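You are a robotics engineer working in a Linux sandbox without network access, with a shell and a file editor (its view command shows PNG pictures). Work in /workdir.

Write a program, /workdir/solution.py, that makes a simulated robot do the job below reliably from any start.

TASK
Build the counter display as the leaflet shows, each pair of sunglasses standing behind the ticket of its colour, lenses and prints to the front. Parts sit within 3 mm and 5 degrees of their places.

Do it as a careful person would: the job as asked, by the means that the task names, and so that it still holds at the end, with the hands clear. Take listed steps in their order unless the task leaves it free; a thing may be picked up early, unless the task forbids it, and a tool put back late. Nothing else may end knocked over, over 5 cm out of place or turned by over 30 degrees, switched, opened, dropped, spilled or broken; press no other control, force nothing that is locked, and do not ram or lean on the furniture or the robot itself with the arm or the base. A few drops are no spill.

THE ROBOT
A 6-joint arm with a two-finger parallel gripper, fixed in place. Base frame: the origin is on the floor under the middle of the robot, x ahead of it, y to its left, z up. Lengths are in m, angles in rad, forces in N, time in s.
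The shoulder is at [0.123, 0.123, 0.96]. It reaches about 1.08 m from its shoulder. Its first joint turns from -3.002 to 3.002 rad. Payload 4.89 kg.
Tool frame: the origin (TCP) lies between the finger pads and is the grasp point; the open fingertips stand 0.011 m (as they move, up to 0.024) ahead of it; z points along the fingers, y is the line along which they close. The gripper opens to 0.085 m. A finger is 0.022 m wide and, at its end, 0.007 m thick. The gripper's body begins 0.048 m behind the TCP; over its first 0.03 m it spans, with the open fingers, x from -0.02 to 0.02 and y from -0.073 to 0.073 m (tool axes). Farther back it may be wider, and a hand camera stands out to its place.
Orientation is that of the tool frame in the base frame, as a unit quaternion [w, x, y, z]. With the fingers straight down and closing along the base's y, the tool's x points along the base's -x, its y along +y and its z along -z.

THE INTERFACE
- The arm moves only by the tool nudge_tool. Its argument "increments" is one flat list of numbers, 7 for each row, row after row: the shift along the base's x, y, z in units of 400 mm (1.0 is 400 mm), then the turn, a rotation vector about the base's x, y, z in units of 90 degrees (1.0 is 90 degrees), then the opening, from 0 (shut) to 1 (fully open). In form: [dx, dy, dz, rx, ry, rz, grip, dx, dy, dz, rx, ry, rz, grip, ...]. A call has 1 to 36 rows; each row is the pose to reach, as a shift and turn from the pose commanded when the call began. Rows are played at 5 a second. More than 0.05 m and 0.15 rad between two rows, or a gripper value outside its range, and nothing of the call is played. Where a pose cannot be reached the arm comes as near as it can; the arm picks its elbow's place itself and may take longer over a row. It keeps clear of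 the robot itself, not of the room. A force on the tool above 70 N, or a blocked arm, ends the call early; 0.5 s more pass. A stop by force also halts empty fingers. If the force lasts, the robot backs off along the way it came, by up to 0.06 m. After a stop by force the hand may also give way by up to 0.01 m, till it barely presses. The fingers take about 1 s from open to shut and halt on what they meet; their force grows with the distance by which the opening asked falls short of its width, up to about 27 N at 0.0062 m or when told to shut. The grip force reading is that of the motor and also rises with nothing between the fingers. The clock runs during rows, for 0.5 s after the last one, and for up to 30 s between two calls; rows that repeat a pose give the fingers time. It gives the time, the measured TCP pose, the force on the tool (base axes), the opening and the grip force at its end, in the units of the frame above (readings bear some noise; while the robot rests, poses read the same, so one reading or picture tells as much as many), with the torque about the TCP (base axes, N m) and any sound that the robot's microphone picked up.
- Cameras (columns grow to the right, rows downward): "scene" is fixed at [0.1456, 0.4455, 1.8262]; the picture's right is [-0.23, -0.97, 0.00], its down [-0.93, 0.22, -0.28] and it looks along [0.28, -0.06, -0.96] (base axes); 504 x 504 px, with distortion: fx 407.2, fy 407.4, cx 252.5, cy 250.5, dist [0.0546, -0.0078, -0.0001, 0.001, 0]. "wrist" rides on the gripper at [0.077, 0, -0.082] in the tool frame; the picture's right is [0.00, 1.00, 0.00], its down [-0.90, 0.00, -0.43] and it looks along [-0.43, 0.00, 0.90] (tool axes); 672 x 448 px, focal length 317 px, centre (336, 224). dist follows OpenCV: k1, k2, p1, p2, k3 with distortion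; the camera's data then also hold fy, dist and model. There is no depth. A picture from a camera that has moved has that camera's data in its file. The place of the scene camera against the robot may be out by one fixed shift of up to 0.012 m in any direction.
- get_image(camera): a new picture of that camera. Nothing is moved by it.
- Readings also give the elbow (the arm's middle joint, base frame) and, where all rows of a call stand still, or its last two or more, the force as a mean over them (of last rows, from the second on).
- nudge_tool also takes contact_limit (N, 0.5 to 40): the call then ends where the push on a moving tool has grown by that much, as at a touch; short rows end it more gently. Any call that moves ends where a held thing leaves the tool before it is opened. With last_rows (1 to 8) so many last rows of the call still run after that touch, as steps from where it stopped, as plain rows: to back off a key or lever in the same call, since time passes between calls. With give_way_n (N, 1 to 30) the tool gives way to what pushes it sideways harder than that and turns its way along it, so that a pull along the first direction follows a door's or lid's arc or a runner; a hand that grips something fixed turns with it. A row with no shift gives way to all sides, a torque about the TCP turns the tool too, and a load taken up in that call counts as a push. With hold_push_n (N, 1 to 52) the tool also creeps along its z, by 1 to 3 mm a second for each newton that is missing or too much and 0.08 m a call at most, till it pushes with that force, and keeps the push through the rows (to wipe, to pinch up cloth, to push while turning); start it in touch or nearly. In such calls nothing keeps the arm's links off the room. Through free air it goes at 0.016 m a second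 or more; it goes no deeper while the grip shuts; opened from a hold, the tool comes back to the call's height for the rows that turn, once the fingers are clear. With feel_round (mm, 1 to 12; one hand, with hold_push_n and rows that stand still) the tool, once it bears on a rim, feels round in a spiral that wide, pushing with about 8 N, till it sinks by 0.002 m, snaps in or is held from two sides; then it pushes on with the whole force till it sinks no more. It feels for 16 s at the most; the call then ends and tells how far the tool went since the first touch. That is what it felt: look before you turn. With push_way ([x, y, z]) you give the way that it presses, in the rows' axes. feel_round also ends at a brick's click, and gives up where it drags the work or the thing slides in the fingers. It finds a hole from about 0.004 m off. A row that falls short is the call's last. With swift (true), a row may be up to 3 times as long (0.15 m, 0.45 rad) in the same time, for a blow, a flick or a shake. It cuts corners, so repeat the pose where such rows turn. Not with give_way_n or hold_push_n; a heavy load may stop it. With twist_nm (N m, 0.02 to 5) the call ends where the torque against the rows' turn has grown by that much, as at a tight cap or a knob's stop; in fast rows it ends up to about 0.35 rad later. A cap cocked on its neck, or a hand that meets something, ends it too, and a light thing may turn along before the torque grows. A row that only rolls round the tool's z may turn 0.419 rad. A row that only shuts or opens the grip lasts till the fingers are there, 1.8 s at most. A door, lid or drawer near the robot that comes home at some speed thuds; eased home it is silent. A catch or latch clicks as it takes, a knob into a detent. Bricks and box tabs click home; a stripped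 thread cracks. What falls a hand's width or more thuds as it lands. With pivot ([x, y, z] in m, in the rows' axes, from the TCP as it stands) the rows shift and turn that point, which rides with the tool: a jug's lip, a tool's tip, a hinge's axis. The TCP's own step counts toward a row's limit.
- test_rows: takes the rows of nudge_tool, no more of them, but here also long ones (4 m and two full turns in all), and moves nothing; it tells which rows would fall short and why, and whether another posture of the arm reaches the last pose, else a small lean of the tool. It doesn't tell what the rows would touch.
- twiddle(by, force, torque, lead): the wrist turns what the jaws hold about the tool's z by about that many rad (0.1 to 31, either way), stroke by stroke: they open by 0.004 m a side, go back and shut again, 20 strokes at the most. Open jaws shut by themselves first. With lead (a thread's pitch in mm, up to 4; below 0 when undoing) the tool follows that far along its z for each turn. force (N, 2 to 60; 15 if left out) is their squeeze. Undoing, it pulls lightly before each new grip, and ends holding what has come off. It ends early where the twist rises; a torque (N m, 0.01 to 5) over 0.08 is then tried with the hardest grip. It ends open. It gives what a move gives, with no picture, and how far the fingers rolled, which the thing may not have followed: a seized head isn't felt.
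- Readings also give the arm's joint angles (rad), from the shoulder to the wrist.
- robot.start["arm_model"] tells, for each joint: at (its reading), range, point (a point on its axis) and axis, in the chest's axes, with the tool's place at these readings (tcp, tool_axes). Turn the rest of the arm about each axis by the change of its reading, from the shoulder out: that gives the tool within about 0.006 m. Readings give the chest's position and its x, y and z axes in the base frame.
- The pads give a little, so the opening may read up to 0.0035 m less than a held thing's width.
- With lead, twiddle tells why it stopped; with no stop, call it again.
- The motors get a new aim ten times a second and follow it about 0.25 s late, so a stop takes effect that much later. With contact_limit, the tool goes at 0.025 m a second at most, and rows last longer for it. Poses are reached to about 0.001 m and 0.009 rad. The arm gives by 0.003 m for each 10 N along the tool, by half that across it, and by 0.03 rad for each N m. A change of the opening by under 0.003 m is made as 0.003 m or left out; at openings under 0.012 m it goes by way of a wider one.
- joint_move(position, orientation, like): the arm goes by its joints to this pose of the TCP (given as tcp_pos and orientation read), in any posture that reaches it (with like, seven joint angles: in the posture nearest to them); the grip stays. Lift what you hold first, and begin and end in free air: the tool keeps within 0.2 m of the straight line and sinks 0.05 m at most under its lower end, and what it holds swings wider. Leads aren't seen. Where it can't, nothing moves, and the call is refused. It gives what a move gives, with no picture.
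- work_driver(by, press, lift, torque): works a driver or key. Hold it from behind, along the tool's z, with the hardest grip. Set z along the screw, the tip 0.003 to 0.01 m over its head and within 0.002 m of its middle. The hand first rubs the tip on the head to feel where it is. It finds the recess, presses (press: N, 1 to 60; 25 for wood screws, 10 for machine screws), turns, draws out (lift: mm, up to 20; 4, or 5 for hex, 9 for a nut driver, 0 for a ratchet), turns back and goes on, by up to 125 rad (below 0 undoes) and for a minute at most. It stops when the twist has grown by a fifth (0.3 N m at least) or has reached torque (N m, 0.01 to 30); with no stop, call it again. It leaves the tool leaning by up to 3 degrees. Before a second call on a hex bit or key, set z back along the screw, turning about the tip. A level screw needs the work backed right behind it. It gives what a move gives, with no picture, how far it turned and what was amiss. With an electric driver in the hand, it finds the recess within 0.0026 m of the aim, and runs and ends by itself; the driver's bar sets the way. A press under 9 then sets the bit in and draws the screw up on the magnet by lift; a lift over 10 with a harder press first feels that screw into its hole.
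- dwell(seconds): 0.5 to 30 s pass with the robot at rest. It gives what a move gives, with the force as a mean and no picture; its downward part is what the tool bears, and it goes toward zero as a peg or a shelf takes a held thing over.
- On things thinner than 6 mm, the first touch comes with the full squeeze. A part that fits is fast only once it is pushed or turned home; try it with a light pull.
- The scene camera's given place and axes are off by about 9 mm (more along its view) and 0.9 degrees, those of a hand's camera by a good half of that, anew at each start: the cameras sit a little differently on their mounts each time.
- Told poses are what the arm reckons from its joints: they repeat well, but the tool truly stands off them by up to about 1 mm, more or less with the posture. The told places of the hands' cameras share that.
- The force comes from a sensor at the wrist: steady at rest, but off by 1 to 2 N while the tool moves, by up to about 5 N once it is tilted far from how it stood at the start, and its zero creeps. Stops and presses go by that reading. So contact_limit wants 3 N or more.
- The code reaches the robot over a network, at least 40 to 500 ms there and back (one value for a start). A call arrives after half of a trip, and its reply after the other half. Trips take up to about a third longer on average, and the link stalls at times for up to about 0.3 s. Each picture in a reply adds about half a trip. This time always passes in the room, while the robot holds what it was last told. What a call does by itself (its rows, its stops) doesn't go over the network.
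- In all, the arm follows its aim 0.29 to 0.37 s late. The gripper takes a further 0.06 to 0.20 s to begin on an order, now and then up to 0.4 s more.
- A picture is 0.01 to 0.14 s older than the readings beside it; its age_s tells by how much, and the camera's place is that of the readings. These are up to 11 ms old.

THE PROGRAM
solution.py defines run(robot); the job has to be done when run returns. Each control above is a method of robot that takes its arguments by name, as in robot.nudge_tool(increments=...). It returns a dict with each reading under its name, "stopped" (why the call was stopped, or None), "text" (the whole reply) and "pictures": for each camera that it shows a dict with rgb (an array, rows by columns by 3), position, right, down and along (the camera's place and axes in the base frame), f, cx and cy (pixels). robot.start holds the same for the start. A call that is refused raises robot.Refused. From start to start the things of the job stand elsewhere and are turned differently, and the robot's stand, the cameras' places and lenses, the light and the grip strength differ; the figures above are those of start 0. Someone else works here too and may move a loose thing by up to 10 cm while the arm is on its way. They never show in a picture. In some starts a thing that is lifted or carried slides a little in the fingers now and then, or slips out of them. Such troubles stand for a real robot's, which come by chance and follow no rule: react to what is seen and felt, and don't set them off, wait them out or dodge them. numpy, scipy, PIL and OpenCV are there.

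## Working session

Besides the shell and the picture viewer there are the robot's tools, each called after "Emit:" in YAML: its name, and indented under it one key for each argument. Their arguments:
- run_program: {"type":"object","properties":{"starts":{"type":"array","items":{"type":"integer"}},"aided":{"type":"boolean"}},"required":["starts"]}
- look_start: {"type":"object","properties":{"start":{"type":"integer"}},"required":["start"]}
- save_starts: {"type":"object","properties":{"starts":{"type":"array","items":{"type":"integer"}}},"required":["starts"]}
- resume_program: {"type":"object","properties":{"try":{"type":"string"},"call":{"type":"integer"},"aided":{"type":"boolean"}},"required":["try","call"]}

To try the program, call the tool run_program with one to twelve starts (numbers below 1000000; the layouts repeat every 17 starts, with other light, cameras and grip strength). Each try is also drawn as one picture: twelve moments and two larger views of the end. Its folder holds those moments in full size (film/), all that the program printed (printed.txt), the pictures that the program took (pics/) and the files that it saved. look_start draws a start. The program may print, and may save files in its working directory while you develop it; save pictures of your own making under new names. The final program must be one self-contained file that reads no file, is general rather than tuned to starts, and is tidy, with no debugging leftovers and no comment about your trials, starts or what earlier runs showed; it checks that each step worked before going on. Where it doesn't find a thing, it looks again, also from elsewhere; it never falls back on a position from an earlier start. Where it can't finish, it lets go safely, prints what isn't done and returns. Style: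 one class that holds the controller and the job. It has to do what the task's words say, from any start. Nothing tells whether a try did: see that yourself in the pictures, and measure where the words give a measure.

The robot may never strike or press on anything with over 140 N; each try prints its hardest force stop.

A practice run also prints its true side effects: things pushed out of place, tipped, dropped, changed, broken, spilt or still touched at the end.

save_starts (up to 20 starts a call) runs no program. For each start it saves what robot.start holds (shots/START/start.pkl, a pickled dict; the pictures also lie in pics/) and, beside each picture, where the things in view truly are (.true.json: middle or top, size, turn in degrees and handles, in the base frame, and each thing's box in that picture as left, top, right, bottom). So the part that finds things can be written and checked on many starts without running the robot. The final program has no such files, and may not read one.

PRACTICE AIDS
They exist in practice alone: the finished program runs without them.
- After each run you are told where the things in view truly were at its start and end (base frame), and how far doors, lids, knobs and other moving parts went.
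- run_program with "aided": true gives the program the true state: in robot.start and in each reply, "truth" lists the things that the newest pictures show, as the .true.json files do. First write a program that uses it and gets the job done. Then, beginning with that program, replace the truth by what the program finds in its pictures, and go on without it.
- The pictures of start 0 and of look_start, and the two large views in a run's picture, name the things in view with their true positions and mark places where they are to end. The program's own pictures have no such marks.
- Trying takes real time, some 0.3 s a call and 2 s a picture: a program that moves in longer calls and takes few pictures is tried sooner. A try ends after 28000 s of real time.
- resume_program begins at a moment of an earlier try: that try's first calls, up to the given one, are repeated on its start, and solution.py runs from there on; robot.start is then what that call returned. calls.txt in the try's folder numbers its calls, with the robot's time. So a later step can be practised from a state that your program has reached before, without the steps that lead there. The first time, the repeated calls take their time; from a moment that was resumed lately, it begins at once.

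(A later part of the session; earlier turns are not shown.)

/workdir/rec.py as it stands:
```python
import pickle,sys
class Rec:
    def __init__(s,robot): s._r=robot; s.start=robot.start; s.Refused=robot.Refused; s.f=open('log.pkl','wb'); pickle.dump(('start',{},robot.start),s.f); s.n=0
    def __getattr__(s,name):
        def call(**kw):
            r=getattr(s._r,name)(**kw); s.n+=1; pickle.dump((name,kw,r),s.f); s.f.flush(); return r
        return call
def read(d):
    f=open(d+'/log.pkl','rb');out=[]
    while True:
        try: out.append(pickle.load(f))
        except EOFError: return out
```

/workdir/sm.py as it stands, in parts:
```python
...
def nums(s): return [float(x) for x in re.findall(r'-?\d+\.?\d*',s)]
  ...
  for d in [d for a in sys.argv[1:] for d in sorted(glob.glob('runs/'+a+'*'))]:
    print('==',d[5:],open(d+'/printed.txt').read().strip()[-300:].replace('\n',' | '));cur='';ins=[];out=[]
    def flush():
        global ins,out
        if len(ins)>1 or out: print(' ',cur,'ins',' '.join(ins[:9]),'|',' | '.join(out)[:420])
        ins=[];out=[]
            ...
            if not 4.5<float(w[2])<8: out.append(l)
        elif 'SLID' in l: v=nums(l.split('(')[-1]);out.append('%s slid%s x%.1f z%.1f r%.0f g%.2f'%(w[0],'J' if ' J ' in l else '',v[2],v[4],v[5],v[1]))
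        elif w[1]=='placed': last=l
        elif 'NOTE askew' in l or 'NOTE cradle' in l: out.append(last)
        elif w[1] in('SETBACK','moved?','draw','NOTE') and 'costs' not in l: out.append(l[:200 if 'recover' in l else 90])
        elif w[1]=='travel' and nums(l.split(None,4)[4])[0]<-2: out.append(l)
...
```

```bash
cd /workdir && python3 - <<'E'
s=open('sm.py').read()
s=s.replace("        if len(ins)>1 or out: print(' ',cur,'ins',' '.join(ins[:9]),'|',' | '.join(out)[:420])",
"""        global prev
        key=(cur.split()[1:],[re.sub(r'[-#\\d.]+','',o)[:14] for o in out][-1:])
        if (len(ins)>1 or out) and not (key==prev and not ins): print(' ',cur,'ins',' '.join(ins[:9]),'|',' | '.join(out)[:300])
        prev=key""")
s=s.replace("cur='';ins=[];out=[]","cur='';ins=[];out=[];prev=None").replace("[-300:]","[:160]").replace("l[:200 if 'recover' in l else 90]","l[:110 if 'recover' in l else 70]")
s=s.replace("elif 'SLID' in l: v=nums(l.split('(')[-1]);out.append(","elif 'SLID' in l: v=nums(l.split('(')[-1]);(abs(v[4])>3 or abs(v[5])>3 or abs(v[2])>1.2) and out.append(")
open('sm.py','w').write(s)
E
cat > t16.py <<'E'
import sys,glob,re,numpy as np,rec
for d in [d for a in sys.argv[1:] for d in sorted(glob.glob('runs/'+a+'*'))]:
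    ls=open(d+'/dbg.txt').read().split('\n');L=None
    for i,l in enumerate(ls):
        if 'left the fingers' in l and 'SETBACK' in l:
            L=L or rec.read(d);n=int(l.split()[0][1:]);g=[int(m.split()[0][1:]) for m in ls[:i] if ' gripped' in m][-1]
            head=[m for m in ls[:i] if '=====' in m][-1].split();name=(head[3]+' ' if head[2] in('ticket','sunglasses') else '')+head[2]
            p0=np.array(L[g][2]['tcp_pos'])*1000
            way=['%d:%s g%.0f%s'%(k,(np.array(L[k][2]['tcp_pos'])*1000-p0).round().astype(int).tolist(),L[k][2]['finger_gap']*1000,' '+str(L[k][2]['stopped'])[:22] if L[k][2]['stopped'] else '') for k in range(g+1,n+1) if L[k][0]!='get_image']
            def tr(k):
                t=L[k][2].get('truth') or [];t=t['things'] if isinstance(t,dict) else t
                return [t for t in t if name.replace('tall','tall post').replace('short','short post') in t['name'] or (name=='header' and 'sign' in t['name'])]
            before=min(tr(g+1),key=lambda t:np.linalg.norm(np.array(t['centre'])*1000-p0),default=None)
            after=[t for k in range(n+1,min(n+8,len(L))) for t in tr(k)]
            a=min(after,key=lambda t:np.linalg.norm(np.array(t['centre'])*1000-p0),default=None)
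            print(d[5:],name,' '.join(way),'=>',a and before and ((np.subtract(a['centre'],before['centre'])*1000).round().tolist(),'yaw',a['yaw']-before['yaw'],'tilt',a.get('tilt')))
E
python3 t16.py 016 017 018 019 022 | cut -c1-260; python3 - <<'E'
import rec
L=rec.read('/workdir/runs/022_start61');print([k for k in L[273][2]],L[273][0],[k for k in L[274][2]],L[274][0]);print(L[274][2]['text'][:300])
E
```

```text
016_start41 green sunglasses 518:[0, 0, 31] g0 stopped in row 8: the  => None
017_start36 tall 180:[0, 0, 43] g0 stopped in row 9: the  => ([0.0, 0.0, 0.0], 'yaw', 0.0, 'tilt', 0)
017_start36 blue ticket 302:[0, -1, 28] g0 stopped in row 6: the  => ([0.0, 0.0, 0.0], 'yaw', 0.0, 'tilt', 0)
018_start34 yellow ticket 468:[-7, -6, 36] g3 470:[167, 55, 88] g3 472:[167, 54, 68] g3 474:[183, 71, 68] g3 475:[183, 71, 63] g3 476:[183, 71, 58] g3 477:[183, 71, 58] g6 479:[183, 71, 58] g3 480:[183, 71, 64] g3 482:[183, 71, 76] g3 484:[167, 55, 93] g3 486:
018_start35 blue ticket 369:[0, -2, 37] g3 371:[-52, 196, 87] g3 373:[-51, 194, 67] g3 375:[-34, 210, 65] g3 376:[-34, 210, 62] g3 377:[-34, 211, 57] g3 378:[-34, 211, 57] g6 380:[-34, 211, 57] g3 381:[-34, 211, 63] g3 383:[-34, 210, 74] g3 385:[-51, 195, 90] 
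018_start35 yellow ticket 429:[-3, -3, 36] g3 431:[113, 37, 89] g3 433:[114, 37, 69] g3 435:[130, 53, 68] g3 436:[131, 52, 63] g3 437:[131, 52, 59] g3 438:[131, 52, 59] g6 440:[131, 52, 59] g3 441:[131, 52, 64] g3 443:[131, 52, 76] g3 445:[114, 38, 94] g3 447:
018_start36 blue ticket 357:[-1, -1, 37] g3 359:[19, 132, 86] g3 361:[19, 132, 66] g3 363:[33, 152, 67] g3 364:[32, 151, 62] g3 365:[33, 152, 62] g3 366:[32, 151, 62] g3 367:[32, 152, 62] g3 368:[32, 152, 58] g3 369:[32, 152, 58] g6 371:[32, 152, 58] g3 372:[3
018_start36 yellow ticket 419:[-1, -1, 38] g3 421:[196, -13, 87] g3 423:[196, -13, 68] g3 425:[211, 6, 68] g3 426:[211, 5, 62] g3 427:[211, 5, 63] g3 428:[210, 6, 63] g3 429:[212, 5, 63] g3 430:[210, 6, 59] g3 431:[210, 6, 59] g6 433:[210, 6, 59] g3 434:[210, 
018_start37 blue ticket 361:[0, 0, 36] g3 363:[22, 165, 87] g3 365:[22, 165, 67] g3 367:[39, 180, 66] g3 368:[40, 182, 62] g3 369:[39, 180, 62] g3 370:[39, 181, 61] g3 371:[40, 181, 61] g3 372:[39, 180, 57] g3 373:[39, 180, 57] g6 375:[39, 180, 57] g3 376:[38,
019_start54 header 158:[0, 0, 30] g0 stopped in row 8: the  => None
019_start54 yellow sunglasses 529:[0, 0, 29] g0 stopped in row 8: the  => ([5.0, 11.0, 0.0], 'yaw', -4.0, 'tilt', 0)
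019_start56 tall 141:[1, 0, 38] g0 stopped in row 8: the  => ([0.0, 0.0, 0.0], 'yaw', 1.0, 'tilt', 0)
019_start56 short 203:[0, 0, 30] g0 stopped in row 8: the  => ([-1.0, 0.0, 0.0], 'yaw', -12.0, 'tilt', 0)
022_start61 cradle 274:[0, 0, 30] g34 stopped in row 8: the  276:[295, -101, 79] g0 => ([0.0, 0.0, 0.0], 'yaw', 0.0, 'tilt', 0)
022_start62 short 194:[0, 0, 29] g16 196:[-9, 18, 119] g0 stopped in row 5: the  => ([-1.0, 0.0, 0.0], 'yaw', 0.0, 'tilt', 0)
022_start62 green sunglasses 617:[0, 0, 30] g25 619:[0, 0, 189] g0 stopped in row 5: the  => None
022_start64 tall 142:[0, 0, 44] g16 144:[-51, 71, 74] g0 stopped in row 5: the  => ([30.0, 40.0, 0.0], 'yaw', -1.0, 'tilt', 0)
022_start64 blue ticket 312:[0, 0, 37] g3 314:[34, 133, 86] g0 stopped in row 8: the  => ([15.0, 56.0, -5.0], 'yaw', -2.0, 'tilt', 0)
022_start65 header 138:[0, 0, 30] g26 140:[166, 62, 200] g0 stopped in row 13: the => None
022_start65 blue ticket 574:[0, 0, 37] g0 stopped in row 9: the  => ([1.0, 2.0, 0.0], 'yaw', 1.0, 'tilt', 12)
['stopped', 'text', 'taken', 'truth', 'pictures'] get_image ['stopped', 'text', 'time_s', 'tcp_pos', 'orientation', 'ft_force', 'mean force', 'torque', 'finger_gap', 'gripper_force', 'joint angles', 'elbow', "joints allow a turn about the tool's z of", 'chest position', 'chest axes', 'stopped in row 8', 'truth', 'pictures'] nudge_tool
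time_s: 536.1
tcp_pos: [0.1094, 0.6648, 0.7953]
orientation: [-0.002, 0.429, 0.903, -0.001]
ft_force: [0.2, 0.7, -0.3]
mean force: [0.24, 0.81, -0.71]
torque: [-0.14, 0.0, -0.03]
finger_gap: 0.0336
gripper_force: 1.4
joint angles: [1.293, 0.656, 0.0, 1.637, 2.292, 1.567, 2.178]
elbow: [0.1239, 0.250
```

```bash
cd /workdir && ls && wc -l part1.py part2.py part3.py && cat part1.py
```

```text
K1.npy
__pycache__
base1.npy
core.py
dbg.py
dev.py
e1.py
e2.py
e3.py
e4.py
ed.py
exp1.py
explore.py
eye1.npy
g1.py
g2.py
g3.py
g4.py
g5.py
g6.py
g_S.pkl
g_items.pkl
g_p.npy
g_p2.npy
h1.py
h2.py
h3.py
h4.py
h5.py
he1.npy
hset.pkl
hset.py
k1.py
k2.py
lg.sh
m1.py
m2.py
m3.py
m4.py
m5.py
m6.py
m7.py
main.py
main_v1.py
mk.sh
mont.py
off.py
p1.py
p1_v2.py
p1_v3.py
p1_v4.py
p1_v5.py
p1_v6.py
p2.py
p2_v2.py
p2_v3.py
p2_v4.py
p2_v5.py
p2_v6.py
p3_v2.py
p3_v3.py
p3_v4.py
p3_v5.py
p3_v6.py
part1.py
part2.py
part3.py
pics
poses1.pkl
q1.py
rec.py
runs
shots
show.py
sm.py
sm.sh
solution.py
start0
sx.sh
t1.py
t10.py
t11.py
t12.py
t13.py
t14.py
t15.py
t16.py
t2.py
t3.py
t4.py
t5.py
t6.py
t7.py
t8.py
t9.py
te.py
tr.py
truth.py
v
viz.py
wrapper.py
z1.py
z2.py
  375 part1.py
  478 part2.py
  756 part3.py
 1609 total
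"""Builds the sunglasses counter display that the leaflet shows.

All lengths are in mm and all poses are 4 x 4 matrices in the robot's base frame.
A part's own frame has x to the right, y to the back and z up from its underside.

The hand camera is calibrated on the display's base. Each part is found by its colour and then
fitted by its edges. A grasp is chosen that is free and within reach both where the part lies and
where it goes. Over its seat, part and seat are measured in one picture; the part is then lowered
by feel, let go and looked at again.
"""
import itertools
from types import SimpleNamespace

import cv2
import numpy as np
from scipy.optimize import least_squares, linear_sum_assignment, minimize
from scipy.spatial.transform import Rotation
from dbg import DBG

DEG = np.pi / 180


class Record(SimpleNamespace):
    """Named fields, compared by identity."""
    __eq__, __ne__, __hash__ = object.__eq__, object.__ne__, object.__hash__


class Setback(Exception):
    """A step did not work."""


# ---------------------------------------------------------------- poses

def pose(x=0.0, y=0.0, z=0.0, yaw=0.0):
    c, s = np.cos(yaw), np.sin(yaw)
    return np.array([[c, -s, 0, x], [s, c, 0, y], [0, 0, 1, z], [0, 0, 0, 1.0]])


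def twist(v):
    """The pose of a shift v[:3] and a rotation vector v[3:]; also for rows of them."""
    v = np.asarray(v, float)
    T = np.zeros(v.shape[:-1] + (4, 4))
    T[..., :3, :3] = Rotation.from_rotvec(v[..., 3:6]).as_matrix()
    T[..., :3, 3] = v[..., :3]
    T[..., 3, 3] = 1
    return T


def turn(axis, angle):
    return twist(np.r_[0, 0, 0, np.eye(3)["xyz".index(axis)] * angle])


def inv(T):
    return np.linalg.inv(T)


def apply(T, P):
    return np.asarray(P, float) @ T[:3, :3].T + T[:3, 3]


def yaw_of(T):
    return np.arctan2(T[1, 0], T[0, 0])


def rotvec(T):
    return Rotation.from_matrix(T[..., :3, :3]).as_rotvec()


def shifted(T, d):
    U = T.copy()
    U[:3, 3] += d
    return U


def raised(T, dz):
    return shifted(T, (0, 0, dz))


def apart(A, B):
    return np.linalg.norm(A[..., :3, 3] - B[..., :3, 3], axis=-1)


def angle(A, B):
    return np.linalg.norm(rotvec(A @ inv(B)), axis=-1)


DOWN = np.diag([-1.0, 1, -1, 1])
MOUNT = pose(77, 0, -81.7, 90 * DEG) @ turn("x", -25.5 * DEG)
TABLE_GUESS = 740.0


# ---------------------------------------------------------------- shapes

def block(w, d, z0, z1, x=0.0, y=0.0):
    return [[x - w / 2, y - d / 2, z0], [x + w / 2, y + d / 2, z1]]


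def rim(w, d, z, x=0.0, y=0.0):
    c = [(x + a * w / 2, y + b * d / 2, z) for a, b in ((-1, -1), (1, -1), (1, 1), (-1, 1))]
    return [(c[i], c[(i + 1) % 4]) for i in range(4)]


def corners(w, d, z0, z1):
    return [((a * w / 2, b * d / 2, z0), (a * w / 2, b * d / 2, z1)) for a in (-1, 1) for b in (-1, 1)]


def cuboid(w, d, h):
    return rim(w, d, 0) + rim(w, d, h) + corners(w, d, 0, h)


def shape(name, lines, boxes, step, **more):
    """Points, directions and radii along a thing's edges and round bars, the boxes that it fills, and how it is handled.

    tone, bar, level: its material, and its outline (length, width, free margin) from above at that height.
    turns: in how many ways it fits its seat. sided: its outline tells front from back.
    lettering: half width, bottom and top of the print on its front.
    play: how it may shift and lean in a rack, as the spans and steps of a search and the spreads of a fit.
    grips: (yaw of the jaws, x, y, z of the pads' middle, how far the fingertips pass that point, cost).
    """
    points, directions = [], []
    for line in lines:
        a, b = (np.r_[end, 0.0][:4] for end in line)
        length = np.linalg.norm((b - a)[:3])
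        n = max(1, round(length / step))
        inset = 0 if a[3] else min(1.2 / length, 0.2)
        points.append(a + (b - a) * (inset + (1 - 2 * inset) * (np.arange(n)[:, None] + 0.5) / n))
        directions.append(np.tile((b - a)[:3] / length, (n, 1)))
    points, boxes = np.vstack(points), np.array(boxes, float)
    return Record(**dict(dict(tone=None, turns=1, sided=False, lettering=None, screens=boxes), **more), name=name, boxes=boxes,
                  P=points[:, :3], R=points[:, 3], D=np.vstack(directions), size=boxes[:, 1].max(0) - boxes[:, 0].min(0))


def outline(form, eye):
    """Points and directions along a shape's edges; those of its round bars depend on the eye's place."""
    if not form.R.any():
        return form.P, form.D
    rays = form.P - eye
    across = np.cross(form.D, rays)
    across *= (form.R / np.linalg.norm(across, axis=1))[:, None]
    P = np.vstack([rays + across, rays - across])
    passing = (rays ** 2).sum(1) - (P @ rays.T) ** 2 / (P ** 2).sum(1)[:, None]
    free = (passing > np.maximum(form.R - 0.4, 0) ** 2 - 1e-3).all(1)
    return P[free] + eye, np.vstack([form.D, form.D])[free]


def peg_play(height):
    return (1, 1, 0, 9 / height, 9 / height, 0), (1, 1, 1, 1.3 / height, 1.3 / height, 1), (0.6, 0.6, 0.4, 0.01, 0.01, 0.02)


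def post(name, height):
    top = rim(16, 16, height) + rim(10, 10, height + 8.6) + rim(7.2, 7.2, height + 10)
    lines = cuboid(16, 16, height) + top + corners(10, 10, height, height + 8.6)
    return shape(name, lines, [block(16, 16, 0, height), block(10, 10, height, height + 8.6)], 1.5,
                 tone="metal", bar=(15, 15, 8), level=height + 4, turns=4, play=peg_play(height),
                 grips=[(yaw, 0, 0, height - down, 9, cost) for yaw in (0, 90) for down, cost in ((11, 0), (6, 0.6))])


def upright():
    half = [(-9, -6), (9, -6), (9, -3.3), (3.5, -3.3), (3.5, 3.3), (9, 3.3)]
    top = [(s * x, s * y, 166) for s in (1, -1) for x, y in half]
    lines = list(zip(top, top[1:] + top[:1])) * 2 + rim(20, 14, 164.9) + rim(20, 14, 0) * 2 + corners(20, 14, 0, 164.9)
    boxes = [block(20, 3.4, 0, 166, 0, s * 5.3) for s in (-1, 1)] + [block(8, 14, 0, 166)]
    return shape("upright", lines, boxes, 2.0, screens=np.array([block(20, 14, 0, 164.9), block(18, 12, 0, 166)]),
                 tone="metal", bar=(20, 14, 8), level=166, turns=2, play=peg_play(166),
                 grips=[(yaw, 0, 0, 146, 12, yaw / 90) for yaw in (0, 90)])


def sunglasses():
    lens = [(7.8, 34, 3.2), (13.2, 42, 3.1), (23.5, 44.4, 3.1), (46.3, 44.6, 3.1), (57, 42, 3), (60.4, 32.6, 3.1), (59.4, 20, 2.9),
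            (55.6, 8.5, 2.3), (47, 3, 2.1), (35, 2, 2), (24.5, 3, 2.1), (15.6, 10, 2.4), (11, 20, 2.4), (7.8, 34, 3.2)]
    brow = [(12, 37.2, 3.3), (22, 40.5, 3.3), (35, 41.2, 3.3), (48, 40.3, 3.3), (57, 37.3, 3.3)]
    bridge = [(0, 33, 2.1), (8, 31.3, 2.1)]
    temples = [[(-64, 1.8, 33.5), (25, 10.1, 33.5), (43.6, 10.7, 26.5), (57.7, 11.2, 16), (69.7, 11.3, 5.5)],
               [(64, 1.8, 33.5), (-25, 3, 33.5), (-45, 2.6, 27.5), (-57.3, 2.4, 16), (-69.8, 2, 5.5)]]
    chains = [[(s * x, -10.2, z, r) for x, z, r in chain] for s in (-1, 1) for chain in (lens, brow, bridge)]
    chains += [[(*point, 1.8) for point in temple] for temple in temples]
    ends = [(w, d, h, s * x, y, z) for s in (-1, 1)
            for w, d, h, x, y, z in ((7.8, 11.7, 10, 66.2, -7, 29.9), (5, 4.5, 5, 66.5, 1.1, 33.5))]
    lines = [line for chain in chains for line in zip(chain, chain[1:])]
    lines += [np.add(line, end[3:]) for end in ends for line in cuboid(*end[:3])]
    screens = [block(w, d, z, z + h, x, y) for w, d, h, x, y, z in ends] + [block(38, 1, 9, 38, s * 35, -10.2) for s in (-1, 1)]
    return shape("sunglasses", lines, [block(144, 26, 0, 40), block(126, 6, 0, 47, 0, -10)], 2.0, screens=np.array(screens),
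                 sided=True, bar=(140, 20, 12), level=32,
                 grips=[(0, x, 0.04 * x - 1.25, 35, past, cost + 6 * (x == 0)) for x in (-24, 24, 0) for past, cost in ((9, 0), (6, 0.6))])


HOLES = [(x, y, w, d) for s in (-1, 1)
         for x, y, w, d in ((85 * s, -56, 16.6, 16.6), (85 * s, 16, 16.6, 16.6), (75 * s, 74, 20.6, 14.6))]
BASE = shape("base", rim(350, 190, 22) + [e for x, y, w, d in HOLES for e in rim(w, d, 20.8, x, y) * 2],
             [block(350, 190, 0, 20.6)], 3.0, sided=True, tone="wood", bar=(350, 190, 25), level=22)
SLOT = rim(38.6, 5.6, 22, 0, -19.5)
CRADLE = shape("cradle", cuboid(162, 51, 22) + rim(162, 51, 12) + rim(156, 33, 20.6, 0, 6) + SLOT * 3 + (SLOT * 2 + rim(162, 51, 22))[1::2] * 2,
               [block(162, 51, 0, 20.6)], 2.0, sided=True, tone="white", bar=(162, 51, 8), level=21,
               grips=[(0, x, 0, z, 8, abs(x) / 8 + (z - 12) / 7) for x in (0, -12, 12, -25, 25, -40, 40) for z in (12, 16)])
HEADER = shape("header", cuboid(196, 26, 36), [block(196, 26, 0, 36)], 2.0, tone="wood", bar=(196, 28, 12), level=30,
               lettering=(75, 8, 28), grips=[(0, 0, 0, z, past, cost) for z, past, cost in ((20, 11, 0), (26, 11, 0.6), (30, 6, 4))])
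MIRROR = shape("mirror", cuboid(140, 3, 138) + rim(140, 3, 138)[1::2] * 5 + rim(140, 3, 0)[1::2] * 3, [block(140, 3, 0, 138)], 2.0, turns=2,
               play=((3, 0, 0, 0.07, 0, 0.012), (1, 1, 1, 0.007, 1, 0.012), (1, 0.5, 0.5, 0.02, 0.001, 0.01)),
               grips=[(0, 0, 0, z, 11, (118 - z) / 50) for z in (118, 98, 87, 80)])
TICKET = shape("ticket", cuboid(36, 3, 24) + (rim(36, 3, 24)[1::2] + rim(36, 3, 0)[1::2]) * 2, [block(36, 3, 0, 24)], 1.0, bar=(36, 6, 8), level=20,
               play=((2, 0, 0, 0.33, 0, 0.03), (1, 1, 1, 0.03, 1, 0.03), (0.6, 0.15, 0.2, 0.03, 0.005, 0.015)),
               lettering=(13, 6, 23), grips=[(0, 0, 0, 19, 7, 0), (0, 0, 0, 19, 4, 0.6)])
TALL_POST, SHORT_POST, UPRIGHT, GLASSES = post("tall post", 86), post("short post", 36), upright(), sunglasses()
POST_RACK = shape("post rack", cuboid(300, 50, 20), [block(300, 50, 0, 20)], 3.0, tone="slate", bar=(300, 50, 15), level=18)
TICKET_RACK = shape("ticket rack", cuboid(240, 32, 12), [block(240, 32, 0, 12)], 3.0, tone="slate", bar=(240, 32, 12), level=11)
STAND = shape("mirror stand", cuboid(160, 56, 24) + rim(144, 7, 24), [block(160, 56, 0, 24)], 3.0,
              tone="slate", bar=(160, 54, 12), level=20)
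RACKS = {POST_RACK: [(pose(x, 0, 6, np.pi / 2), (UPRIGHT, TALL_POST, SHORT_POST)) for x in range(-125, 126, 50)],
         TICKET_RACK: [(pose(x, 0, 5), (TICKET,)) for x in (-90, -30, 30, 90)], STAND: [(pose(z=6), (MIRROR,))]}
REST = pose(0, -20, 22)
SHEET = pose(z=45) @ turn("x", 60 * DEG)
PLAN = shape("plan", apply(SHEET, rim(126, 68.4, 0)), [block(126, 1, -2, -1)], 2.0, tone="wood", bar=(126, 70, 12), level=45)
PLAN_SCALE = 126 / 350
LEAFLET = np.array([block(440, 316, -60, 0, -98, 102)])

# The ranges of tints(), less those of the table, that each material takes.
TONES = {"white": ((-0.16, 0.07), (0.08, 0.36), (-0.22, 9)), "metal": ((-0.2, 0.03), (0.09, 0.36), (-0.5, 9)),
         "slate": ((-0.3, -0.06), (0.13, 0.42), (-1.1, -0.08)), "wood": ((0.13, 0.8), (-0.45, 0.15), (-1.7, 0.1)),
         "pink": ((0.18, 9), (0.17, 9), (-9, 9)), "yellow": ((0.04, 0.42), (-9, -0.33), (-9, 9)),
         "blue": ((-9, -0.07), (0.42, 9), (-9, 9)), "green": ((-9, -0.18), (-0.9, 0.1), (-9, 9))}
COLOURS = ("pink", "yellow", "blue", "green")

# Where a part is tried, beside its measured seat; the seat is measured anew before each round.
AIMS = [[(0, 0)], [(0, 0), (1.2, 0), (-1.2, 0), (0, 1.2), (0, -1.2)], [(0, 0), (2.4, 0), (-2.4, 0), (0, 2.4), (0, -2.4)],
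        [(1.5, 1.5), (-1.5, -1.5), (1.5, -1.5), (-1.5, 1.5), (3.6, 0), (-3.6, 0)]]


def fingertip(gap):
    """How far the fingertips stand ahead of the tool's origin."""
    return np.sqrt(57.5 ** 2 - (gap / 2 - 5.5) ** 2) - 33


def hand_boxes(gap):
    """The boxes that the hand fills: six for the fingers, eight for their links, then palm and camera."""
    h, t = gap / 2, fingertip(gap)
    swing = 0.58 - np.arcsin((h - 5.5) / 57.5)
    joint, knuckle = np.array([h + 25.5, t - 51]), np.array([30.6, -83.5]) + 31.7 * np.array([np.cos(swing), np.sin(swing)])
    parts = [(h, h + 7.5, 11, t - 38, t), (h + 3, h + 14, 8, t - 38, t - 12), (h + 1, h + 24, 14, t - 50, t - 33)]
    for s in (0, 1 / 3, 2 / 3, 1):
        y, z = joint + s * (knuckle - joint)
        parts.append((min(h + 1, h + 1 + s * (5 - h)), y + 6.5, 20, z - 9, z + 7))
    return np.array([block(2 * w, b - a, z0, z1, 0, s * (a + b) / 2) for a, b, w, z0, z1 in parts for s in (-1, 1)]
                    + [block(40, 40, -76, -48), block(80, 80, -200, -76), block(60, 64, -125, -70, 70)])


def hidden(eye, P, boxes, margin):
    """Which of the points lie behind a box, seen from the eye."""
    d = P - eye
    d = np.where(abs(d) < 1e-9, 1e-9, d)[:, None]
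    a, b = (boxes[:, 0] - margin - eye) / d, (boxes[:, 1] + margin - eye) / d
    near, far = np.minimum(a, b).max(2), np.maximum(a, b).min(2)
    return ((near < far) & (near < 1) & (far > 0)).any(1)


def solids(T, boxes):
    """The middle poses and half sizes of boxes given in the frames T."""
    frames = np.tile(np.eye(4), (len(boxes), 1, 1))
    frames[:, :3, 3] = boxes.mean(1)
    return T[..., None, :, :] @ frames, (boxes[:, 1] - boxes[:, 0]) / 2


def gaps(A, a, B, b):
    """The least distance, or a little less, from each of the boxes (A, a) to any of the boxes (B, b)."""
    A, a = A[..., None, :3, :].astype(np.float32), a[..., None, :].astype(np.float32)
    B, b = B[:, :3].astype(np.float32), b.astype(np.float32)
    R = abs(A[..., :3].swapaxes(-1, -2) @ B[..., :3])
    d = (B[..., 3] - A[..., 3])[..., None]
    own = abs((d * A[..., :3]).sum(-2)) - a - (R * b[:, None]).sum(-1)
    other = abs((d * B[..., :3]).sum(-2)) - b - (R * a[..., None]).sum(-2)
    return np.maximum(own, other).max(-1).min(-1)


def thing_at(form, T, colour=None, on=None, **more):
    """A thing of the job.

    on, slot, sunk: the rack or base that carries it, its pose on that, and how deep it sits.
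    home: the same for the rack that it came from. astray: it has to be searched for. failed: the grasps that did not work on it.
    """
    return Record(**dict(dict(slot=None, sunk=0.0, home=None), **more), form=form, T=T, colour=colour, on=on, astray=False, failed=[])


def middle(form, T):
    """The level frame at the middle of a shape."""
    return pose(*apply(T, (0, 0, form.size[2] / 2)), yaw_of(T))


def overlap(form, T, other):
    return gaps(*solids(T, form.boxes), *solids(other.T, other.form.boxes)).min() < -5


# ---------------------------------------------------------------- pictures

def sample(image, uv):
    flat = uv.reshape(-1, 2).astype(np.float32)
    n = len(flat)
    flat = np.vstack([flat, np.zeros((1024 - n % 1024, 2), np.float32)]).reshape(-1, 1024, 2)
    out = cv2.remap(image, flat, None, cv2.INTER_LINEAR, borderMode=cv2.BORDER_REPLICATE)
    return out.reshape(-1, *image.shape[2:])[:n].reshape(*uv.shape[:-1], *image.shape[2:])


def pixels(view, C):
    """Pixel places of points given in the camera's frame."""
    xy = C[..., :2] / np.maximum(C[..., 2:], 1e-3)
    if view.dist is not None:
        r2 = np.minimum((xy ** 2).sum(-1, keepdims=True), 2.0)
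        xy = xy * (1 + view.dist[0] * r2 + view.dist[1] * r2 ** 2)
    return xy * view.f + view.centre


def in_picture(view, uv, border=4):
    h, w = view.rgb.shape[:2]
    return (uv[..., 0] > border) & (uv[..., 0] < w - 1 - border) & (uv[..., 1] > border) & (uv[..., 1] < h - 1 - border)


def tints(rgb):
    """Log ratios of red and of blue to green, and log brightness."""
    log = np.log(rgb + 6)
    return np.stack([log[..., 0] - log[..., 1], log[..., 2] - log[..., 1], log[..., 1]], -1)


def ramp(x, lo, hi):
    return np.clip((x - lo) / (hi - lo), 0, 1)


def edge_offsets(view, uv, normal, reach):
    """How far along its normal the nearest strong edge lies from each point, and its strength."""
    s = np.arange(-reach - 1, reach + 1.01, 0.5)
    line = uv[:, None] + s[:, None] * normal[:, None]
    along = (normal[:, ::-1] * (1, -1))[:, None]
    profile = sum(sample(view.smooth, line + k * along) for k in (-1.2, 0, 1.2)) / 3
    g = np.linalg.norm(profile[:, 2:] - profile[:, :-2], axis=2) / (profile[:, 1:-1].mean((1, 2))[:, None] + 30)
    s, a, b, c = s[2:-2], g[:, :-2], g[:, 1:-1], g[:, 2:]
    peaks = (b >= a) & (b > c)
    k = np.argmax(peaks * np.sqrt(b) * np.exp(-0.5 * (s / (0.7 * reach)) ** 2), axis=1)
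    a, b, c, peak = (m[np.arange(len(k)), k] for m in (a, b, c, peaks))
    return s[k] + 0.25 * (a - c) / np.minimum(a - 2 * b + c, -1e-9) * peak, b * peak


def slopes(view, blur):
    """The picture's structure tensor at that blur, relative to its brightness."""
    if blur not in view.slopes:
        image = cv2.GaussianBlur(view.rgb, (0, 0), blur)
        gain = (max(blur, 1.0) / (image.mean(2, keepdims=True) + 30)).astype(np.float32)
        gx, gy = (cv2.Sobel(image, -1, dx, 1 - dx, ksize=1) * gain / 2 for dx in (1, 0))
        view.slopes[blur] = np.stack([(gx * gx).sum(2), (gx * gy).sum(2), (gy * gy).sum(2)], -1)
    return view.slopes[blur]


def find_bars(evidence, cell, length, width, ring, count):
    """The places (column, row, yaw, score) where a bar of that size best fits a map."""
    half = int(np.hypot(length / 2 + ring, width / 2 + ring) / cell) + 2
    X, Y = np.meshgrid(*[np.arange(-half, half + 1) * cell] * 2)
    best, best_yaw = np.full(evidence.shape, -9, np.float32), np.zeros(evidence.shape)
    step = min(15 * DEG, 0.6 * width / length, 4 * cell / length)
    for yaw in np.arange(0, np.pi / (2 if length == width else 1), step):
        out = np.maximum(abs(X * np.cos(yaw) + Y * np.sin(yaw)) - length / 2,
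                         abs(Y * np.cos(yaw) - X * np.sin(yaw)) - width / 2)
        inside = np.clip(0.5 - out / cell, 0, 1)
        around = np.clip(0.5 - (out - ring) / cell, 0, 1) - inside
        kernel = (inside / inside.sum() - around / around.sum()).astype(np.float32)
        score = cv2.filter2D(evidence, -1, kernel, borderType=cv2.BORDER_CONSTANT)
        best_yaw[score > best] = yaw
        best = np.maximum(best, score)
    found = []
    rows, columns = np.indices(best.shape)
    for _ in range(count):
        row, column = np.unravel_index(np.argmax(best), best.shape)
        yaw = best_yaw[row, column]
        found.append((column, row, yaw, best[row, column]))
        dx, dy = (columns - column) * cell, (rows - row) * cell
        best[(abs(dx * np.cos(yaw) + dy * np.sin(yaw)) < 0.6 * length + 8)
             & (abs(dy * np.cos(yaw) - dx * np.sin(yaw)) < 0.6 * width + 8)] = -9
    return found
```

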